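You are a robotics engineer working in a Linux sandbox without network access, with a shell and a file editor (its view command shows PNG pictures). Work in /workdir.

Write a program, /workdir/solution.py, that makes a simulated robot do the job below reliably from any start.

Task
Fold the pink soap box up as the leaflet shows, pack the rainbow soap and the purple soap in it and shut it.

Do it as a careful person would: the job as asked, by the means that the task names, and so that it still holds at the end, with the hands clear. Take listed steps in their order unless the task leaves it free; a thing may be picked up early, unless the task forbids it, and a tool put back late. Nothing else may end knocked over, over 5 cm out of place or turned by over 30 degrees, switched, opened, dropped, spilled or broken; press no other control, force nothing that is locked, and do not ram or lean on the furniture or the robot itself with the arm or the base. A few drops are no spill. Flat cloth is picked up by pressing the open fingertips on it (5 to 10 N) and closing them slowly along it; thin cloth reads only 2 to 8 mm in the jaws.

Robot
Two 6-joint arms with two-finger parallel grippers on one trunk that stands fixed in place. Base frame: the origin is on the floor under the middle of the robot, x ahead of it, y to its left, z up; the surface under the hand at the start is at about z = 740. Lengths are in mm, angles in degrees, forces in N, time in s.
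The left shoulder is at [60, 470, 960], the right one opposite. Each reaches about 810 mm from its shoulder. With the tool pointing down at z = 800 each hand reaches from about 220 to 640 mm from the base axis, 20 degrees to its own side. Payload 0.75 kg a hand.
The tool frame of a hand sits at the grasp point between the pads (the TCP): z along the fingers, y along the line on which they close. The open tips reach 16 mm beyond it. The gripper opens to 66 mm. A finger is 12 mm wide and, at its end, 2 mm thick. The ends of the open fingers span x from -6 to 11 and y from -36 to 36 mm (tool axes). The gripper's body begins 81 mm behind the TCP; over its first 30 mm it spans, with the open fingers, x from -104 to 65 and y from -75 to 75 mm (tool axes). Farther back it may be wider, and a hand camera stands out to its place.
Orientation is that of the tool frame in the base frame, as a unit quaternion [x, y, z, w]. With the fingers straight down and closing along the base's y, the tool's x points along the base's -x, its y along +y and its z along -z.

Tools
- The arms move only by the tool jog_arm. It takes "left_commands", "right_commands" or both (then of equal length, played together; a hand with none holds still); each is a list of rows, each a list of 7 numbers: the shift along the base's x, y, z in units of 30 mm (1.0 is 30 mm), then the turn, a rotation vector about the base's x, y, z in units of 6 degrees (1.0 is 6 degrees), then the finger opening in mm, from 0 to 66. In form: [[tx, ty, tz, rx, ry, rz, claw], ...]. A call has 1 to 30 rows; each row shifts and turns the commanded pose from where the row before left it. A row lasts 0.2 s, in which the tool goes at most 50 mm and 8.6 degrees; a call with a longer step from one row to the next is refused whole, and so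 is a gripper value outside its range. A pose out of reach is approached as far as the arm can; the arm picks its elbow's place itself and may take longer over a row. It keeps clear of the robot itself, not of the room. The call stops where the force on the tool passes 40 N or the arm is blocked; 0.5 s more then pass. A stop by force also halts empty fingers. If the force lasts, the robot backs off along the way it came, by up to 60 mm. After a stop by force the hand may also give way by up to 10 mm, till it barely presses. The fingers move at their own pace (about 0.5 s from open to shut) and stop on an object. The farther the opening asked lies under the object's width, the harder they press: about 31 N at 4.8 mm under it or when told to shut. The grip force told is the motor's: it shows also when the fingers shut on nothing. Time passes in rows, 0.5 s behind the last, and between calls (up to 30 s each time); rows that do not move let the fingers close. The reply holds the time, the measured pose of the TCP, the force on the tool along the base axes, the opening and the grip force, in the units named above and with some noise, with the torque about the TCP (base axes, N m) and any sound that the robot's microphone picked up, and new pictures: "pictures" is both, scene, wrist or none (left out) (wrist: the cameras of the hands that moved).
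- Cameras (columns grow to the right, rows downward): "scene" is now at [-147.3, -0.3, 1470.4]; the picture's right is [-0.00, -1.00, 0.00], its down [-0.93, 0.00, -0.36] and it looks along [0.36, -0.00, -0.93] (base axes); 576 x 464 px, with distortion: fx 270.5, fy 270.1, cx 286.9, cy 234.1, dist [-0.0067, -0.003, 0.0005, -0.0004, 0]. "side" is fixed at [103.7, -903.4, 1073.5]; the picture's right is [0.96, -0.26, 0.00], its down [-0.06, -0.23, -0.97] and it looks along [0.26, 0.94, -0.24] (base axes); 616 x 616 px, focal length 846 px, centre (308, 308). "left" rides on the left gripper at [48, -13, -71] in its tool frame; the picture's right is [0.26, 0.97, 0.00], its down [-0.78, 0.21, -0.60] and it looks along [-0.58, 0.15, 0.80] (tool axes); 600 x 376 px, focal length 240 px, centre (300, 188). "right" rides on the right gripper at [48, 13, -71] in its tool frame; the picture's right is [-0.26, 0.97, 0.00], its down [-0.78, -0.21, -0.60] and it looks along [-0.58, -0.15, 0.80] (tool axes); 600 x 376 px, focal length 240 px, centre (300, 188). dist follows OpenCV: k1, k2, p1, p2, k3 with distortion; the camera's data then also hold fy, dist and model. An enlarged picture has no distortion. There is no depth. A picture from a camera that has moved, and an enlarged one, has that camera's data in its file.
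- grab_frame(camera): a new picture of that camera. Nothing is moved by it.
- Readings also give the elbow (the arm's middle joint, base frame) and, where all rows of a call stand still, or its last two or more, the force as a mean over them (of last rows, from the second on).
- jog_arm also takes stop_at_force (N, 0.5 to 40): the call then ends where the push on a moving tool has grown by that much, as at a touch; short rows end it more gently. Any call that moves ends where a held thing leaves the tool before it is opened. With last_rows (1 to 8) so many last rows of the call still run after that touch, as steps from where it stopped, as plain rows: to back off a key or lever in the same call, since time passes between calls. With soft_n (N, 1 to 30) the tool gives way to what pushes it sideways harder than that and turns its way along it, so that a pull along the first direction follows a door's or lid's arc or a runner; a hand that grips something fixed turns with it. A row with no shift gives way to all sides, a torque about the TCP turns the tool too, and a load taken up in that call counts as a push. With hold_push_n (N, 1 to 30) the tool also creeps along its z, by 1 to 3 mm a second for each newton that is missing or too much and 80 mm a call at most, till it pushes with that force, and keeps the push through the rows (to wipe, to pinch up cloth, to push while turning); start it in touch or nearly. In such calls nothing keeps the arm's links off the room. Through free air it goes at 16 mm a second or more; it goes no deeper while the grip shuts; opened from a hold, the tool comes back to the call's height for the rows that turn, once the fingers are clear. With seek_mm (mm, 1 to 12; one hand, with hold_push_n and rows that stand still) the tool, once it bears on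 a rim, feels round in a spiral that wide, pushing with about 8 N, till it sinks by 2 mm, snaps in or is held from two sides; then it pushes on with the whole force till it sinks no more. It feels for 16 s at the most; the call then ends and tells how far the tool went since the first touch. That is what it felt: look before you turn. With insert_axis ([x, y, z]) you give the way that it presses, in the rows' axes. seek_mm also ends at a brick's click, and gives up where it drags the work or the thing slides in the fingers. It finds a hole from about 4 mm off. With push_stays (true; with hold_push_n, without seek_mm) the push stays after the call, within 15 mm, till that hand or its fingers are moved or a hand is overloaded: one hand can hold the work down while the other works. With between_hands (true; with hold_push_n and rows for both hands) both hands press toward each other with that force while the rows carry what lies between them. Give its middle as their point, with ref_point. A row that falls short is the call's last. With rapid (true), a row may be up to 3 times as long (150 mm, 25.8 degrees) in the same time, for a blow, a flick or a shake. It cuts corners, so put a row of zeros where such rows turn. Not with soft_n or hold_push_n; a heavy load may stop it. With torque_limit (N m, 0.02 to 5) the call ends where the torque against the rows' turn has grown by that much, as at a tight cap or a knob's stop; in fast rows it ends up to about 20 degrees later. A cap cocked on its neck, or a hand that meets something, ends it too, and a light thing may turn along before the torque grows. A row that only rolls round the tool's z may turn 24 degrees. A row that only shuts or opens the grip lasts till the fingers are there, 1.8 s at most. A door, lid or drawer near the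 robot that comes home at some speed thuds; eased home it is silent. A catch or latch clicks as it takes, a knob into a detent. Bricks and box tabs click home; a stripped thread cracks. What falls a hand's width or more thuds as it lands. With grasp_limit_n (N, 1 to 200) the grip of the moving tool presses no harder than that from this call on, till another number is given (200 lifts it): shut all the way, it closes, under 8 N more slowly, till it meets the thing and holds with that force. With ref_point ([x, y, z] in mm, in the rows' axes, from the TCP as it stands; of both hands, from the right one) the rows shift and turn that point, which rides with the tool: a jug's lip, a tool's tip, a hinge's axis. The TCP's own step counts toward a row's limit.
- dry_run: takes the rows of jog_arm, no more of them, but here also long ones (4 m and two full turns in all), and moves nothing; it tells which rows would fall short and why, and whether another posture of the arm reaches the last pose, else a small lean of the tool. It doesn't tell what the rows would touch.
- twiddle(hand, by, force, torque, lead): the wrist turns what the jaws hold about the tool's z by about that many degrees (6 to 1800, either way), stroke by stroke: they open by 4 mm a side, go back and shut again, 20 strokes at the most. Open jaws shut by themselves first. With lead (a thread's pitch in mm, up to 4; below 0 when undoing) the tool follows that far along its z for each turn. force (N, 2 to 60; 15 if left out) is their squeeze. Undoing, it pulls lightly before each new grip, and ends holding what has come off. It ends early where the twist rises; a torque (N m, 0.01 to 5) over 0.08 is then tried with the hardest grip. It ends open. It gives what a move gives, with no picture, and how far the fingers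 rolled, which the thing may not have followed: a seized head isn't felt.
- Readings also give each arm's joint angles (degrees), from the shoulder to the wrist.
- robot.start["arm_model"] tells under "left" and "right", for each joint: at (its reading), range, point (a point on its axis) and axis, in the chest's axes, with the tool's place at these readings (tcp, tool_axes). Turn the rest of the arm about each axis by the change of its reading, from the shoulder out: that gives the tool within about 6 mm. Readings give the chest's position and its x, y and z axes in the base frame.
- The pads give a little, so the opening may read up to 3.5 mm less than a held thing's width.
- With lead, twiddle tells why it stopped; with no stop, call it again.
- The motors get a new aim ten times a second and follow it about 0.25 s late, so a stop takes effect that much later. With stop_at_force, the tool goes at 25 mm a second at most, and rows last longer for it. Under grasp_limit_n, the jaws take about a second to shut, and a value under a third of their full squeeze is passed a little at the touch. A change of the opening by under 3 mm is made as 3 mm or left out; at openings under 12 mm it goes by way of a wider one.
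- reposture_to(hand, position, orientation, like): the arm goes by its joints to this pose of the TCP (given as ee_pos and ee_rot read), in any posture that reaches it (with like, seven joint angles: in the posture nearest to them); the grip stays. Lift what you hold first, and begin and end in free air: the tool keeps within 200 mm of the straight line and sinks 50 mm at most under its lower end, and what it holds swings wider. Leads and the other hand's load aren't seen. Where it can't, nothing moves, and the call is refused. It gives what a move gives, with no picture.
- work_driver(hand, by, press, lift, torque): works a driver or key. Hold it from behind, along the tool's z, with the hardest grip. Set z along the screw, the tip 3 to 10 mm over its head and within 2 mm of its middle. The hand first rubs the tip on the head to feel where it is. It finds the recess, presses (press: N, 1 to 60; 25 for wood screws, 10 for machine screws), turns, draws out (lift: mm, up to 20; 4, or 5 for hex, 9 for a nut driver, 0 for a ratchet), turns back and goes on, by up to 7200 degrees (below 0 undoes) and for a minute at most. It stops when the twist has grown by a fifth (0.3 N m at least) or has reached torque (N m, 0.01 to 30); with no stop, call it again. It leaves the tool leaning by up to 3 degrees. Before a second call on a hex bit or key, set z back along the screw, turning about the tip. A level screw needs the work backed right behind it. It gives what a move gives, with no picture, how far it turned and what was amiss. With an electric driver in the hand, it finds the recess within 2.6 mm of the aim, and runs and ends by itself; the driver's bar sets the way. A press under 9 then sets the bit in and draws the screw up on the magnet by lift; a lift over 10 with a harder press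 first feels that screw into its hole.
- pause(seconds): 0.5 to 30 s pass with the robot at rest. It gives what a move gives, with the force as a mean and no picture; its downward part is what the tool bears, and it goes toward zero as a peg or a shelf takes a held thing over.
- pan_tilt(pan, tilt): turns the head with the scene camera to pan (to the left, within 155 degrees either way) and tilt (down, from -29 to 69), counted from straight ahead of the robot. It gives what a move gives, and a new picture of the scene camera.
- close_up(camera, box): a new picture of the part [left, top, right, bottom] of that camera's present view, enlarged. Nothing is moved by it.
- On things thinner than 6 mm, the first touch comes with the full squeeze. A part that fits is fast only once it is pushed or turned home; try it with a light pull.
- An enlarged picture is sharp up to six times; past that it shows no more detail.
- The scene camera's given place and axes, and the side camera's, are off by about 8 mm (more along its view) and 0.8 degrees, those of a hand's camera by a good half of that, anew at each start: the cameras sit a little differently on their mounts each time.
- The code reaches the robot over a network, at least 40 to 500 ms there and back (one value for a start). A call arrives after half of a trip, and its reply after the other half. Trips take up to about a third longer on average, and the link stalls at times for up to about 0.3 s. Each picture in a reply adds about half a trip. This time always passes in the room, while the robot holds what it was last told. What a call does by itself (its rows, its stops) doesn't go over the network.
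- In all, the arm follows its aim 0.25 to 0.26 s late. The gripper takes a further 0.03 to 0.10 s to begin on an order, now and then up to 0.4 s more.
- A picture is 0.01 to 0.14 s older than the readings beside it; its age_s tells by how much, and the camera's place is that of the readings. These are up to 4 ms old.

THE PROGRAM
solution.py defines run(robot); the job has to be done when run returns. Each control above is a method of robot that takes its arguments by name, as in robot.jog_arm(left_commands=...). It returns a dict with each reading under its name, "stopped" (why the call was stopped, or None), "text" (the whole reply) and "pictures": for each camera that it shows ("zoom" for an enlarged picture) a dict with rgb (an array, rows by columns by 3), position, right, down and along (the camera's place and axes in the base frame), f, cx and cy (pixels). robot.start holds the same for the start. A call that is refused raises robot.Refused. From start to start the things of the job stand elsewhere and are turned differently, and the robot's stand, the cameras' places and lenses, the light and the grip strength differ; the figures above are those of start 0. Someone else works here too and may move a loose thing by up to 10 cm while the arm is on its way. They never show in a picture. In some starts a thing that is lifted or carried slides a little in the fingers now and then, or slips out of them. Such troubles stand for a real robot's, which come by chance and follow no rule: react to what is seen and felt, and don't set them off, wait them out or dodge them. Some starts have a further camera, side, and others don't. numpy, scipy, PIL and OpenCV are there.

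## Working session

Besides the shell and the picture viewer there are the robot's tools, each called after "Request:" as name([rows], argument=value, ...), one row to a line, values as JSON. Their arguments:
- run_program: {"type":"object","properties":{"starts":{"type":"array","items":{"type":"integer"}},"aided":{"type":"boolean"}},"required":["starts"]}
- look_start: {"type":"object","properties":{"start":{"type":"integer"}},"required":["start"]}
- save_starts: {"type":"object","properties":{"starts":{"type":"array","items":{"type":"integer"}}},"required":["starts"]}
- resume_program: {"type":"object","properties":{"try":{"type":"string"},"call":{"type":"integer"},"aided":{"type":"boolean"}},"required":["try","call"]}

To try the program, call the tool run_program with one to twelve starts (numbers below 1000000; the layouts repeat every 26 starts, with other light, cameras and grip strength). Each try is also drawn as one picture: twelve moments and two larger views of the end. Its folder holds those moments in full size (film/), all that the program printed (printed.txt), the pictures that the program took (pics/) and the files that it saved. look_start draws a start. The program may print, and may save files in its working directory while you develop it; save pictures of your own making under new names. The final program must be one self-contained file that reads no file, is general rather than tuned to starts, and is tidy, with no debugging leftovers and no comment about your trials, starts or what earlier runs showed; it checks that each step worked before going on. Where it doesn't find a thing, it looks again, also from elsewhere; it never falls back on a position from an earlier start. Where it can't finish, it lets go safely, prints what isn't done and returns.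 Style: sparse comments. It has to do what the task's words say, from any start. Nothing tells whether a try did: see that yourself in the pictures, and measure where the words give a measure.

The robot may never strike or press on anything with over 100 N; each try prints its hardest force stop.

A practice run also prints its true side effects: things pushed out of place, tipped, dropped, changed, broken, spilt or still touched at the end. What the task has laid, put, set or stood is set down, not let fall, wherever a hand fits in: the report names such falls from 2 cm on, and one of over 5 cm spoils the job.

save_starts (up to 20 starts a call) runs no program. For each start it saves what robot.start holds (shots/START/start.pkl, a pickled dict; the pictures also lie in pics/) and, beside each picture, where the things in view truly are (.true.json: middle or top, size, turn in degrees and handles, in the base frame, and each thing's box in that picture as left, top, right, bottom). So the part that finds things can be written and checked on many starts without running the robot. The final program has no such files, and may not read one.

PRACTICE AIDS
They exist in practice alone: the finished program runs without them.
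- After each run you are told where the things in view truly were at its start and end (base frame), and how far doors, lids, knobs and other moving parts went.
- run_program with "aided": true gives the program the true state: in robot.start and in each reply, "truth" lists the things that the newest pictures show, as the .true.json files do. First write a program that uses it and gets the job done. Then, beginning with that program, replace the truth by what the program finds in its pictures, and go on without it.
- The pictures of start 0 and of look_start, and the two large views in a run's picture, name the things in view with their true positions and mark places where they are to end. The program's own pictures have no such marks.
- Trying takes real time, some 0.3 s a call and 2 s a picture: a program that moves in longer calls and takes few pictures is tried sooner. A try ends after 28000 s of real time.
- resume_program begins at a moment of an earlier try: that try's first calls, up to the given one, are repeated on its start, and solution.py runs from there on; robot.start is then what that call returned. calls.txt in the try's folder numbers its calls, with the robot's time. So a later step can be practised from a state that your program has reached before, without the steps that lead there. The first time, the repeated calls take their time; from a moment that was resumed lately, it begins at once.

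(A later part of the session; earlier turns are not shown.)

```bash
cd /workdir && wc -l src/*.py && cat src/a_core.py src/b_card.py
```

```text
  495 src/a_core.py
  118 src/b_card.py
  300 src/c_vision.py
   61 src/d_calib.py
  245 src/e_plan.py
  660 src/f_job.py
   11 src/g_run.py
 1890 total
"""Folds the pink mailer box, packs both soaps and shuts the lid."""
import re
from contextlib import suppress
from functools import lru_cache
from itertools import permutations, product

import cv2
import numpy as np
from scipy import ndimage, sparse
from scipy.optimize import least_squares
from scipy.sparse.csgraph import dijkstra
from scipy.spatial import cKDTree
from scipy.spatial.transform import Rotation

TABLE = 740.0
UP = np.array([0.0, 0.0, 1.0])
NO_FORCE = np.zeros(3)
TIP = np.array([2.7, 0.0, 16.0])  # middle between the finger ends, tool frame


class Failed(Exception):
    pass


class Slipped(Failed):
    pass


def vec(*v):
    return np.array(v, float)


def unit(v):
    return np.asarray(v, float) / np.linalg.norm(v)


def cross(a, b):
    return vec(a[1] * b[2] - a[2] * b[1], a[2] * b[0] - a[0] * b[2], a[0] * b[1] - a[1] * b[0])


def exp3(w):
    return cv2.Rodrigues(np.asarray(w, float))[0]


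def log3(R):
    v = vec(R[2, 1] - R[1, 2], R[0, 2] - R[2, 0], R[1, 0] - R[0, 1]) / 2
    s, c = np.linalg.norm(v), (np.trace(R) - 1) / 2
    if c < -0.99:
        return Rotation.from_matrix(R).as_rotvec()
    return v if s < 1e-9 else v * np.arctan2(s, c) / s


def turn(axis, degrees):
    return exp3(unit(axis) * np.radians(degrees))


def wrap(degrees):
    return (degrees + 180) % 360 - 180


def sind(a):
    return np.sin(np.radians(a))


def cosd(a):
    return np.cos(np.radians(a))


class Pose:
    def __init__(self, p, R=np.eye(3)):
        self.p, self.R = np.array(p, float), R

    def __mul__(self, other):
        return Pose(self.p + self.R @ other.p, self.R @ other.R)

    def __call__(self, points):
        return np.asarray(points, float) @ self.R.T + self.p

    def inv(self):
        return Pose(-self.R.T @ self.p, self.R.T)

    def shifted(self, *d):
        return Pose(self.p + np.ravel(d), self.R)

    def to(self, other):
        return np.r_[other.p - self.p, log3(other.R @ self.R.T)]

    def step(self, d):
        return Pose(self.p + d[:3], exp3(d[3:]) @ self.R)

    def swung(self, point, axis, degrees):
        R = turn(axis, degrees)
        return Pose(point + R @ (self.p - point), R @ self.R)

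    @property
    def yaw(self):
        return np.degrees(np.arctan2(self.R[1, 0], self.R[0, 0]))


ORIGIN = Pose((0, 0, 0))


def flat_pose(x, y, yaw):
    return Pose([x, y, TABLE], turn(UP, yaw))


def aim(heading, lean, roll=0.0):
    """Tool axes for fingers that lean from straight down toward a heading.

    At roll 0 the jaws close crosswise to the heading, with the camera below the fingers.
    """
    return turn(UP, heading) @ turn((0, 1, 0), 180 - lean) @ turn(UP, roll)


def heading_of(direction):
    return np.degrees(np.arctan2(direction[1], direction[0]))


def placed(point, R, on_hand):
    return Pose(point - R @ np.array(on_hand, float), R)


@lru_cache
def hand_points(opening, spacing=12):
    """Points that fill the hand. Its parts are given by cross sections: x from, to, y from, to, way behind the ends."""
    parts = [[(-22, 22, -77, 77, 85), (-42, 28, -77, 77, 115)], [(30, 62, -26, 26, 84), (30, 62, -26, 26, 112)],
             [(-113, -105, -25, 25, 103), (-126, -40, -25, 25, 127), (-76, -40, -25, 25, 152)],
             [(-48, 30, -28, 28, 115), (-48, 30, -28, 28, 235)]]
    finger = vec((-5, 5, 0, 2, 0), (-30, 28, 4.5, 27, 57), (-24, 24, 4.5, 27, 85)) + vec(0, 0, 1, 1, 0) * opening / 2
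    parts += [finger, finger * (1, 1, -1, -1, 1)]
    between = lambda a, b, length: np.linspace(a, b, int(abs(length) / spacing) + 2)
    return np.unique([(x, y, -depth) for part in parts for a, b in zip(part, part[1:])
                      for x0, x1, y0, y1, depth in between(a, b, b[4] - a[4])
                      for x in between(x0, x1, x1 - x0) for y in between(y0, y1, y1 - y0)], axis=0)


def yawed(degrees):
    c, s = cosd(degrees), sind(degrees)
    return np.stack([c, -s, 0 * c, s, c, 0 * c, 0 * c, 0 * c, 0 * c + 1], -1).reshape(*np.shape(degrees), 3, 3)


class Arm:
    """Kinematics, calibration and friction feed-forward of one arm. Poses are those of the finger ends."""

    JOINTS = [0, 1, 3, 4, 5, 6]
    BAND = np.radians([0.2, 0.55, 0.45, 0.15, 0.18, 0.15])
    BAND_PER_NM = np.radians([0, 0.075, 0, 0, 0, 0])
    SAG_PER_NM = np.radians([0, 0.17, 0.085, 0, 0, 0])
    STIFFNESS = vec(140, 260, 230, 60, 60, 30)
    # joint zeros, link lag, link sag (degrees), camera shift (mm), camera turn (degrees)
    CAL_MEAN = np.r_[np.zeros(6), -0.05, -0.15, -0.15, -0.12, -0.05, -0.1, np.zeros(8)]
    CAL_SD = np.r_[1, 1, 1, 2.5, 2.5, 2.5, np.full(6, 0.05), 0.06, 0.15, np.full(3, 4.0), np.full(3, 0.35)]

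    def __init__(self, start, name):
        model, chest = start["arm_model"][name], np.array(start["chest position"])
        self.name, self.sign = name, 1 if name == "left" else -1
        self.zero = np.radians(model["at"])[self.JOINTS]
        self.limits = np.radians(model["range"])[self.JOINTS]
        self.points = np.array(model["point"])[self.JOINTS] + chest
        self.axes = np.array([unit(model["axis"][j]) for j in self.JOINTS])
        axes = Rotation.from_matrix(np.array(model["tool_axes"]).T).as_matrix()
        self.home = Pose(model["tcp"] + chest, axes)
        self.stretched = self.fk(np.zeros(6))
        self.rest = Pose((380, 470 * self.sign, 950), aim(0, 10))
        self.cal = self.CAL_MEAN.copy()
        self.side = np.zeros(6)
        self.read(start)
        self.claw = 66.0
        self.trim = np.zeros(18)  # offset of the command, friction band, local rest
        self.trim_cov = np.diag(np.radians([0] * 6 + [0.1, 0.2, 0.1] + [0.06] * 9) ** 2)
        self.give_in()
        self.guess_command()

    def read(self, reply):
        get = lambda key: np.array(reply[f"{self.name}_{key}"], float)
        tcp = Pose(get("ee_pos"), Rotation.from_quat(get("ee_rot")).as_matrix())
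        self.q = self.ik(tcp, np.radians(get("joint angles"))[self.JOINTS])[0]
        self.force, self.width = get("ft_force"), float(get("gripper_width"))

    def give_in(self):
        self.goal, self.load, self.strain = self.q.copy(), NO_FORCE, np.zeros(6)

    def guess_command(self, unplayed=None):
        """Takes the robot's commanded pose from the readings, or by going back over rows. The filter finds what is off."""
        if unplayed is None:
            self.sent, self.trim[:6] = self.fk(self.q - self.SAG_PER_NM * self.gravity(self.q))[0], 0
        for row in reversed(unplayed or []):
            self.sent = self.sent.step(-np.r_[np.multiply(row[:3], 30), np.radians(row[3:6]) * 6])
        self.trim_cov[:6] = self.trim_cov[:, :6] = 0
        self.trim_cov[:6, :6] = np.diag(np.r_[2, 2, 6, np.radians([0.7] * 3)] ** 2)

    def fk(self, q):
        R, t, axes, points = np.eye(3), np.zeros(3), [], []
        for axis, point, angle in zip(self.axes, self.points, q - self.zero):
            axes.append(R @ axis)
            points.append(R @ point + t)
            R = R @ exp3(axis * angle)
            t = points[-1] - R @ point
        return Pose(t, R) * self.home, np.array(axes), np.array(points)

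    def jacobian(self, q, offset=np.zeros(3)):
        tcp, axes, points = self.fk(q)
        return tcp, np.r_[np.cross(axes, tcp(offset) - points).T, axes.T]

    def ik(self, tcp, q):
        weight = vec(1, 1, 1, 200, 200, 200)
        for _ in range(40):
            now, J = self.jacobian(q)
            error, J = now.to(tcp) * weight, J * weight[:, None]
            if np.linalg.norm(error) < 0.02:
                break
            d = np.linalg.solve(J.T @ J + 4 * np.eye(6), J.T @ error)
            q = np.clip(q + d * min(1, 0.3 / np.abs(d).max()), *self.limits.T)
        return q, np.linalg.norm(error)

    def gravity(self, q):
        tcp, axes, p = self.fk(q)
        fore = 0.9 * (p[2] + p[4]) / 2 + 0.3 * p[5] + 0.7 * tcp((0, 0, -100))
        moments = fore + 0.8 * (p[1] + p[2]) / 2 - 2.7 * p[1], fore - 1.9 * p[2]
        return vec(0, *[-0.0098 * axes[j + 1] @ cross(m, UP) for j, m in enumerate(moments)], 0, 0, 0)

    def slack(self, gravity, side, cal):
        sag = vec(0, cal[12] * (gravity[1] - 7.5), cal[13] * (gravity[2] - 4), 0, 0, 0)
        return np.radians(cal[:6] + cal[6:12] * side + sag)

    def true_tcp(self, q, side, cal):
        return self.fk(q + self.slack(self.gravity(q), side, cal))[0]

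    @property
    def pose(self):
        return self.true_tcp(self.q, self.side, self.cal) * Pose(TIP)

    @property
    def target(self):
        return self.true_tcp(self.goal, self.side, self.cal) * Pose(TIP)

    def mount(self, view):
        return self.fk(self.q)[0].inv() * view.pose

    def camera(self, mount, q=None, side=None, cal=None):
        q, side, cal = (self.q, self.side, self.cal) if q is None else (q, side, cal)
        return self.true_tcp(q, side, cal) * mount.step(np.r_[cal[14:17], np.radians(cal[17:])])

    def trim_matrix(self, q, side):
        tcp, J = self.jacobian(q)
        weight = vec(1, 1, 1, 200, 200, 200)
        J = J * weight[:, None]
        inverse = np.linalg.solve(J.T @ J + 400 * np.eye(6), J.T) * weight
        return np.c_[inverse[:, :3], inverse[:, 3:] @ tcp.R, np.diag(side), np.eye(6)]

    def motor_aim(self, q, side, load):
        g = self.gravity(q)
        push = self.jacobian(q, TIP)[1][:3].T @ load / 1000 / self.STIFFNESS
        band = self.BAND + self.BAND_PER_NM * np.abs(g)
        return q + band * side - self.SAG_PER_NM * g + push + self.strain + self.trim_matrix(q, side) @ self.trim

    def learn(self, moved):
        """After a move through free air, what is left of the error trims the feed-forward."""
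        drift = np.radians(0.1) * min(1.0, np.abs(moved).max() / 0.3 + 0.2)
        self.trim_cov[12:, 12:] += np.eye(6) * drift ** 2
        sliding = np.abs(self.side) > 0.99
        if sliding.any():
            H = self.trim_matrix(self.goal, self.side)[sliding]
            gain = self.trim_cov @ H.T @ np.linalg.inv(H @ self.trim_cov @ H.T + np.eye(len(H)) * np.radians(0.07) ** 2)
            self.trim += gain @ np.clip((self.goal - self.q)[sliding], -0.03, 0.03)
            self.trim_cov -= gain @ H @ self.trim_cov

    def absorb(self, limit):
        """What the joints lag behind under a load is kept as a lead of the command, up to a force."""
        strain = self.strain + self.goal - self.q
        J = self.jacobian(self.q, TIP)[1][:3]
        force = np.linalg.solve(J @ (J / self.STIFFNESS).T / 1000, J @ strain)
        self.strain, self.goal = strain * min(1, limit / (np.linalg.norm(force) + 1e-6)), self.q.copy()
        return np.linalg.norm(force)

    def trace(self, poses, speed):
        """Link angles along straight lines through the poses."""
        now, path = self.target, []
        q = self.goal + self.slack(self.gravity(self.goal), self.side, self.cal)
        for pose in poses:
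            d = now.to(pose)
            n = int(np.ceil(max(np.linalg.norm(d[:3]) / speed, np.linalg.norm(d[3:]) / min(0.1, speed / 90), 1e-3)))
            for k in range(1, n + 1):
                q, miss = self.ik(now.step(d * k / n) * Pose(-TIP), q)
                if miss > 3:
                    raise Failed(f"the {self.name} hand can't reach {pose.p.round()}")
                path.append(q)
            now = pose
        return path

    def postures(self, p, R):
        """Joint angles (degrees) for many poses at once, and the weight's moment on the shoulder."""
        tcp, _, joints = self.stretched
        upper, fore = joints[2] - joints[1], np.linalg.norm(joints[4] - joints[2])
        hand = tcp(TIP) - joints[4]
        wrist = p - R @ hand - joints[1]
        azimuth, out = heading_of(wrist.T), np.hypot(wrist[:, 0], wrist[:, 1])
        span, length = np.linalg.norm(wrist, axis=1), np.linalg.norm(upper)
        corner = lambda a, b: np.degrees(np.arccos(np.clip((a * a + span * span - b * b) / (2 * a * span), -1, 1)))
        slope = np.degrees(np.arctan2(out, wrist[:, 2]))
        rise, dip = slope - corner(length, fore), slope + corner(fore, length)
        shoulder = rise - heading_of(upper[[2, 0]])
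        M = yawed(-azimuth) @ R
        s, c = sind(dip)[:, None], cosd(dip)[:, None]
        x, y, z = c * M[:, 0] - s * M[:, 2], M[:, 1], s * M[:, 0] + c * M[:, 2]
        q = np.c_[-azimuth, shoulder, dip - shoulder, -heading_of([x[:, 2], y[:, 2]]),
                  np.degrees(np.arccos(np.clip(z[:, 2], -1, 1))), -heading_of([-z[:, 0], z[:, 1]])]
        q[:, [0, 3, 5]] *= self.sign
        return q, 0.0098 * (0.85 * length * sind(rise) + 1.45 * out + 102 * M[:, 0, 2])

    def route(self, pose, detour):
        """Poses on the way that the joints would take, raised so that it doesn't sag, and shifted by a detour."""
        end, start = np.radians(self.postures(pose.p[None], pose.R[None])[0][0]), self.target
        way = [start.shifted(detour)]
        for k in np.linspace(0, 1, int(np.abs(end - self.goal).max() / 0.4) + 2)[1:-1]:
            at = self.fk(self.goal + k * (end - self.goal))[0] * Pose(TIP)
            at.p[2] = max(at.p[2], start.p[2] + k * (pose.p[2] - start.p[2]))
            way.append(at.shifted(detour))
        way.append(pose.shifted(detour))
        return way + [pose] if np.any(detour) else way[1:]

    def stay(self, count, claw=None, load=None):
        return self.rows([self.target] * count, claw=claw, load=load)

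    def row(self, q):
        tcp = self.fk(q)[0]
        d, self.sent = self.sent.to(tcp), tcp
        n = int(max(np.linalg.norm(d[:3]) / 48, np.degrees(np.linalg.norm(d[3:])) / 8.4)) + 1
        return [[*map(float, d[:3] / 30 / n), *map(float, np.degrees(d[3:]) / 6 / n), float(self.claw)]] * n

    def rows(self, poses, speed=10.0, claw=None, load=None):
        """Rows through the poses. Speed is in mm a row; load is the force to exert by the end."""
        rows, path = [], self.trace(poses, speed)
        link = self.goal + self.slack(self.gravity(self.goal), self.side, self.cal)
        load0, load1 = self.load, self.load if load is None else np.array(load, float)
        self.claw = self.claw if claw is None else claw
        relax = 0 if load is None else self.strain / len(path)
        for k, q in enumerate(path):
            side = np.clip(self.side + (q - link) / np.radians(0.05), -1, 1)
            # Joints that turn back are first taken across their dead band.
            if np.abs(side - self.side)[:3].max() > 1 and np.abs(q - link).max() < 0.04:
                here = link - self.slack(self.gravity(self.goal), side, self.cal)
                rows += self.row(self.motor_aim(here, side, self.load))
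            self.side, link = side, q
            self.load, self.strain = load0 + (load1 - load0) * (k + 1) / len(path), self.strain - relax
            self.goal = q - self.slack(self.gravity(self.goal), side, self.cal)
            rows += self.row(self.motor_aim(self.goal, side, self.load))
        return rows


class Rig:
    def __init__(self, robot):
        self.robot = robot
        self.left, self.right = Arm(robot.start, "left"), Arm(robot.start, "right")
        self.arms = self.left, self.right
        self.room = None
        self.grey = {}

    def other(self, arm):
        return self.right if arm is self.left else self.left

    @staticmethod
    def pad(rows):
        length = max(map(len, rows.values()))
        for arm, own in rows.items():
            own += [[0.0] * 6 + [float(arm.claw)]] * (length - len(own))
        return length

    def send(self, rows, **options):
        for k in range(0, self.pad(rows), 30):
            reply = self.robot.jog_arm(**{f"{arm.name}_commands": own[k:k + 30] for arm, own in rows.items()}, **options)
            for arm in self.arms:
                arm.read(reply)
            if reply["stopped"]:
                LOG("STOP", reply["stopped"][:90], "now the measured" in reply["stopped"])  #DEV
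                self.after_stop(rows)
                raise (Slipped if "left the tool" in reply["stopped"] else Failed)(reply["stopped"])
            if "out of reach" in reply["text"]:
                LOG("REACH", [l[:200] for l in reply["text"].split("\n") if "out of reach" in l])  #DEV
                played = k + int(re.search(r"out of reach.*?row (\d+)", reply["text"])[1]) - 1
                for arm, own in rows.items():
                    arm.guess_command(own[played:] if arm.load.any() else None)
                    arm.give_in()
                raise Failed("a pose was out of reach")
        return reply

    def after_stop(self, moved):
        """A stop sets the command of both arms to where they are. An arm that was only pressing presses again."""
        for arm in self.arms:
            arm.guess_command()
            if arm in moved:
                arm.give_in()
        for arm in self.arms:
            if arm.load.any():
                load, arm.load = arm.load, NO_FORCE
                self.send({arm: arm.stay(4, load=load)})

    def move(self, arm, *poses, speed=25.0, claw=None, load=None, free=False):
        """Free tells that nothing is touched, so that the move may trim the feed-forward."""
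        before = arm.goal
        reply = self.send({arm: arm.rows(poses or [arm.target], speed, claw, load)})
        if free:
            lag = np.linalg.norm(arm.pose.p - arm.target.p)
            if lag > 7: LOG("LAG", arm.name, arm.pose.p - arm.target.p)  #DEV
            if lag > 25:
                arm.give_in()
                arm.guess_command()
                raise Failed(f"the {arm.name} hand is held up")
            arm.learn(arm.goal - before)

    def travel(self, arm, pose, *then, claw=None, speed=35):
        """Goes through free air, by a detour where the short way comes too near the other hand or the room."""
        other = self.other(arm)
        tree, hand = cKDTree(other.pose(hand_points(round(other.width)))), hand_points(round(max(arm.width, claw or 0)), 30)
        options = []
        for x, y, z in ((0, 0, 0), (0, 0, 50), (0, 70, 30), (-50, 70, 80), (0, 150, 60), (-100, 120, 140)):
            with suppress(Failed):
                route = arm.route(pose, vec(x, y * arm.sign, z))
                points = np.array([arm.fk(q)[0](hand + TIP) for q in arm.trace(route, 35)])
                gaps = tree.query(points, distance_upper_bound=40)[0].min(1)
                if self.room:
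                    gaps = np.minimum(gaps, self.room.clearance(points).min(1))
                options.append((gaps.min(), route))
                if gaps.min() >= min(30, gaps[0] - 2, gaps[-1] - 2):
                    break
        gap, route = max(options, key=lambda option: option[0], default=(0, None))
        if len(options) > 1: LOG("detour", arm.name, [o[0] for o in options])  #DEV
        if route is None:
            raise Failed(f"the {arm.name} hand finds no way to {pose.p.round()}")
        self.move(arm, *route, *then, speed=speed, claw=claw, free=True)

    def park(self, arm):
        if np.linalg.norm(arm.target.p - arm.rest.p) > 30:
            self.travel(arm, arm.rest, speed=45)

    def move_together(self, arms, stations, speed, load=None):
        """The hands pass stations in step; each station has a pose for each hand."""
        rows = {arm: [] for arm in arms}
        for poses in stations:
            for arm, pose in zip(arms, poses):
                rows[arm] += arm.rows([pose], speed, 0, load)
            self.pad(rows)
        self.send(rows)

    def servo(self, arm, pose, limit=10, claw=None, tolerance=1.5, tries=3):
        """Goes to a pose against a load that isn't known. Gives the distance that is left."""
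        for _ in range(tries):
            force = arm.absorb(limit)
            with suppress(Slipped):
                self.move(arm, pose, speed=5, claw=claw)
            miss = np.linalg.norm(arm.pose.p - pose.p)
            self.servoed = force, _  #DEV
            if miss < tolerance:
                break
        return miss

    def urge(self, arm, direction, tolerance=2):
        """Pushes harder while the hand is short of its aim in a direction. Gives how short it stays."""
        short = lambda: (arm.target.p - arm.pose.p) @ direction
        for _ in range(3):
            if short() > tolerance and np.linalg.norm(arm.force) < 24:
                self.send({arm: arm.stay(3, load=arm.load + np.clip(short(), 2, 6) * direction)})
        return short()

    def press(self, arm, pose, force):
        self.send({arm: arm.rows([pose], 4) + arm.stay(3, load=-0.45 * force * UP)})
        self.bear_down(arm, force)

    def bear_down(self, arm, force):
        """Presses more or less till the force reads as asked."""
        for _ in range(3):
            missing = force - np.linalg.norm(arm.force)
            LOG("press", arm.name, arm.load, arm.force)  #DEV
            if abs(missing) < 3:
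                break
            self.send({arm: arm.stay(2, load=(*arm.load[:2], np.clip(arm.load[2] - 0.65 * missing, -1.2 * force, -5)))})

    def grab(self, arm):
        return View(self.robot.grab_frame(camera=arm.name)["pictures"][arm.name], self.grey.get(arm.name))

    def look(self, arm):
        """A picture from the hand's camera, placed by the calibrated arm."""
        view = self.grab(arm)
        view.pose = arm.camera(arm.mount(view))
        view.hide_fingers(arm.pose, arm.width)
        return view

    def overview(self):
        for arm in self.arms:
            self.park(arm)
        wide = View(self.robot.pan_tilt(pan=0, tilt=53)["pictures"]["scene"])
        uv = wide.project([(x, y, TABLE) for x in (215, 720) for y in (-430, 480)])
        picture = self.robot.close_up(camera="scene", box=np.r_[uv.min(0), uv.max(0)].tolist())["pictures"]["zoom"]
        table = [(x, y, TABLE) for x in range(260, 560, 10) for y in range(-300, 560, 10)]
        return View(picture, View(picture).grey_at(table))


# The blank in its own frame: x along the box, y toward the lid, origin under the middle of the floor.
CARD = 2.9
SOAP = vec(64, 50, 24)


def mirrored(*half):
    return list(half) + [(-x, y) for x, y in half[::-1]]


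def traced(corners, spacing=4):
    return np.concatenate([np.linspace(a, b, int(np.linalg.norm(b - a) / spacing) + 2)[:-1]
                           for a, b in zip(corners, np.roll(corners, -1, 0))])


class Panel:
    def __init__(self, parent, crease, outward, corners):
        self.parent, self.crease, self.out = parent, vec(*crease, CARD / 2), vec(*outward, 0)
        self.axis = cross(self.out, UP)
        self.corners = np.c_[corners, np.zeros(len(corners))]
        self.length = ((self.corners - self.crease) @ self.out).max()
        self.rim = traced(self.corners, 8)


def cut_blank():
    panels = {
        "floor": Panel(None, (0, 0), (0, 1), mirrored((86.5, 51.5), (86.5, -51.5))),
        "front wall": Panel("floor", (0, -51.5), (0, -1), mirrored((87, -51.5), (87, -88))),
        "wall top": Panel("front wall", (0, -88), (0, -1), mirrored((84, -88), (84, -94.5))),
        "inner wall": Panel("wall top", (0, -94.5), (0, -1), mirrored(
            (83.5, -94.5), (81.1, -127.8), (65.1, -127.8), (63.3, -130.4), (31.9, -130.4), (30.2, -127.8))),
        "back wall": Panel("floor", (0, 51.5), (0, 1), mirrored((86.5, 87.6), (86.5, 51.5))),
        "lid": Panel("back wall", (0, 87.6), (0, 1), mirrored((82.5, 180.5), (82.5, 87.6))),
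        "lid flap": Panel("lid", (0, 180.5), (0, 1), mirrored((65.8, 208.1), (77.3, 180.5)))}
    for hand, s in (("left", -1), ("right", 1)):
        panels[f"{hand} side"] = Panel("floor", (86.5 * s, 0), (s, 0), vec(s, 1) * [
            (86.5, 48.2), (122.7, 48.2), (122.7, -48.2), (86.5, -48.2)])
        panels[f"{hand} lid wing"] = Panel("lid", (82.3 * s, 140), (s, 0), vec(s, 1) * [
            (82.3, 173.5), (110.4, 163.1), (110.4, 124.6), (103.2, 110.4), (95.3, 100), (82.3, 93.6)])
        for end, t in (("front", -1), ("back", 1)):
            panels[f"{hand} {end} ear"] = Panel(f"{hand} side", (105 * s, 48.2 * t), (0, t), vec(s, t) * [
                (90.1, 48.2), (90.1, 92.6), (111, 92.6), (120.9, 73), (120.9, 48.2)])
    return panels


PANELS = cut_blank()


@lru_cache
def surfaces(name):
    """A panel's surfaces as outline, normal and kind."""
    corners = PANELS[name].corners
    joined = [panel for other, panel in PANELS.items() if panel.parent and name in (other, panel.parent)]
    found = [(corners, -UP, "pink"), (corners + CARD * UP, UP, "pink")]
    for a, b in zip(corners, np.roll(corners, -1, 0)):
        normal, strip = cross(unit(b - a), UP), np.array([a, b, b + CARD * UP, a + CARD * UP])
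        bent = any(np.abs((strip - panel.crease) @ panel.out).max() < 1 for panel in joined)
        found.append((strip, normal * np.sign(normal @ (a - corners.mean(0))), "pink" if bent else "cut"))
    if name == "floor":
        slot = np.c_[mirrored((18.2, -46), (18.2, -41.8)), np.full(4, CARD + 0.05)]
        found += [(slot + (x, 0, 0), UP, "slot") for x in (-47.5, 47.5)]
    return [(traced(outline), normal, kind) for outline, normal, kind in found]


def hangs_on(name, crease):
    return name is not None and (name == crease or hangs_on(PANELS[name].parent, crease))


def panel_frames(pose, angles):
    """For each panel, the pose that takes its place in the flat blank to where it is now."""
    frames = {"floor": pose}
    for name, panel in PANELS.items():
        if panel.parent:
            frames[name] = frames[panel.parent] * ORIGIN.swung(panel.crease, panel.axis, angles.get(name, 0))
    return frames


def card_points(angles):
    return np.concatenate([frame(PANELS[name].rim) for name, frame in panel_frames(ORIGIN, angles).items()])


class Crease:
    """Where to put one finger's end to fold a panel up from a flat one. Places are (outward, up) from the crease."""

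    def __init__(self, box, name, roll, opening, along=0, lean=12, length=None):
        panel = PANELS[name]
        self.out, self.lean, self.opening = box.R @ panel.out, lean, opening
        self.origin = box((panel.crease + along * np.abs(panel.axis)) * (1, 1, 0))
        self.length = length or panel.length
        self.R = aim(heading_of(-self.out), lean, roll)
        self.finger = vec(0, np.sign(self.R[:, 1] @ self.out) * opening / 2, 0)

    def vector(self, u, z):
        return u * self.out + z * UP

    def leaning(self, lean):
        return turn(cross(UP, self.out), lean - self.lean) @ self.R

    def pose(self, u, z, lean=None):
        return placed(self.origin + self.vector(u, z), self.R if lean is None else self.leaning(lean), self.finger)

    def straddle(self, outer, inner):
        """The hand's pose and opening that put its two finger ends at two places."""
        du, dz = np.subtract(outer, inner)
        middle = self.origin + self.vector(*np.add(outer, inner) / 2)
        return Pose(middle, self.leaning(heading_of((du, -dz)))), float(np.hypot(du, dz))

    def place(self, arm):
        d = arm.pose(self.finger) - self.origin
        return vec(d @ self.out, d[2])

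    def touching(self, angle, z):
        """How far out the finger's end is, at height z, when the finger bears on the panel's outside."""
        half, s, c = CARD / 2, sind(angle), cosd(angle)
        below_edge = half + self.length * s - half * c - z
        on_edge = self.length * c + half * s - below_edge * np.tan(np.radians(self.lean + 4.5))
        return max(on_edge, ((z - half) * c + half) / s)
```

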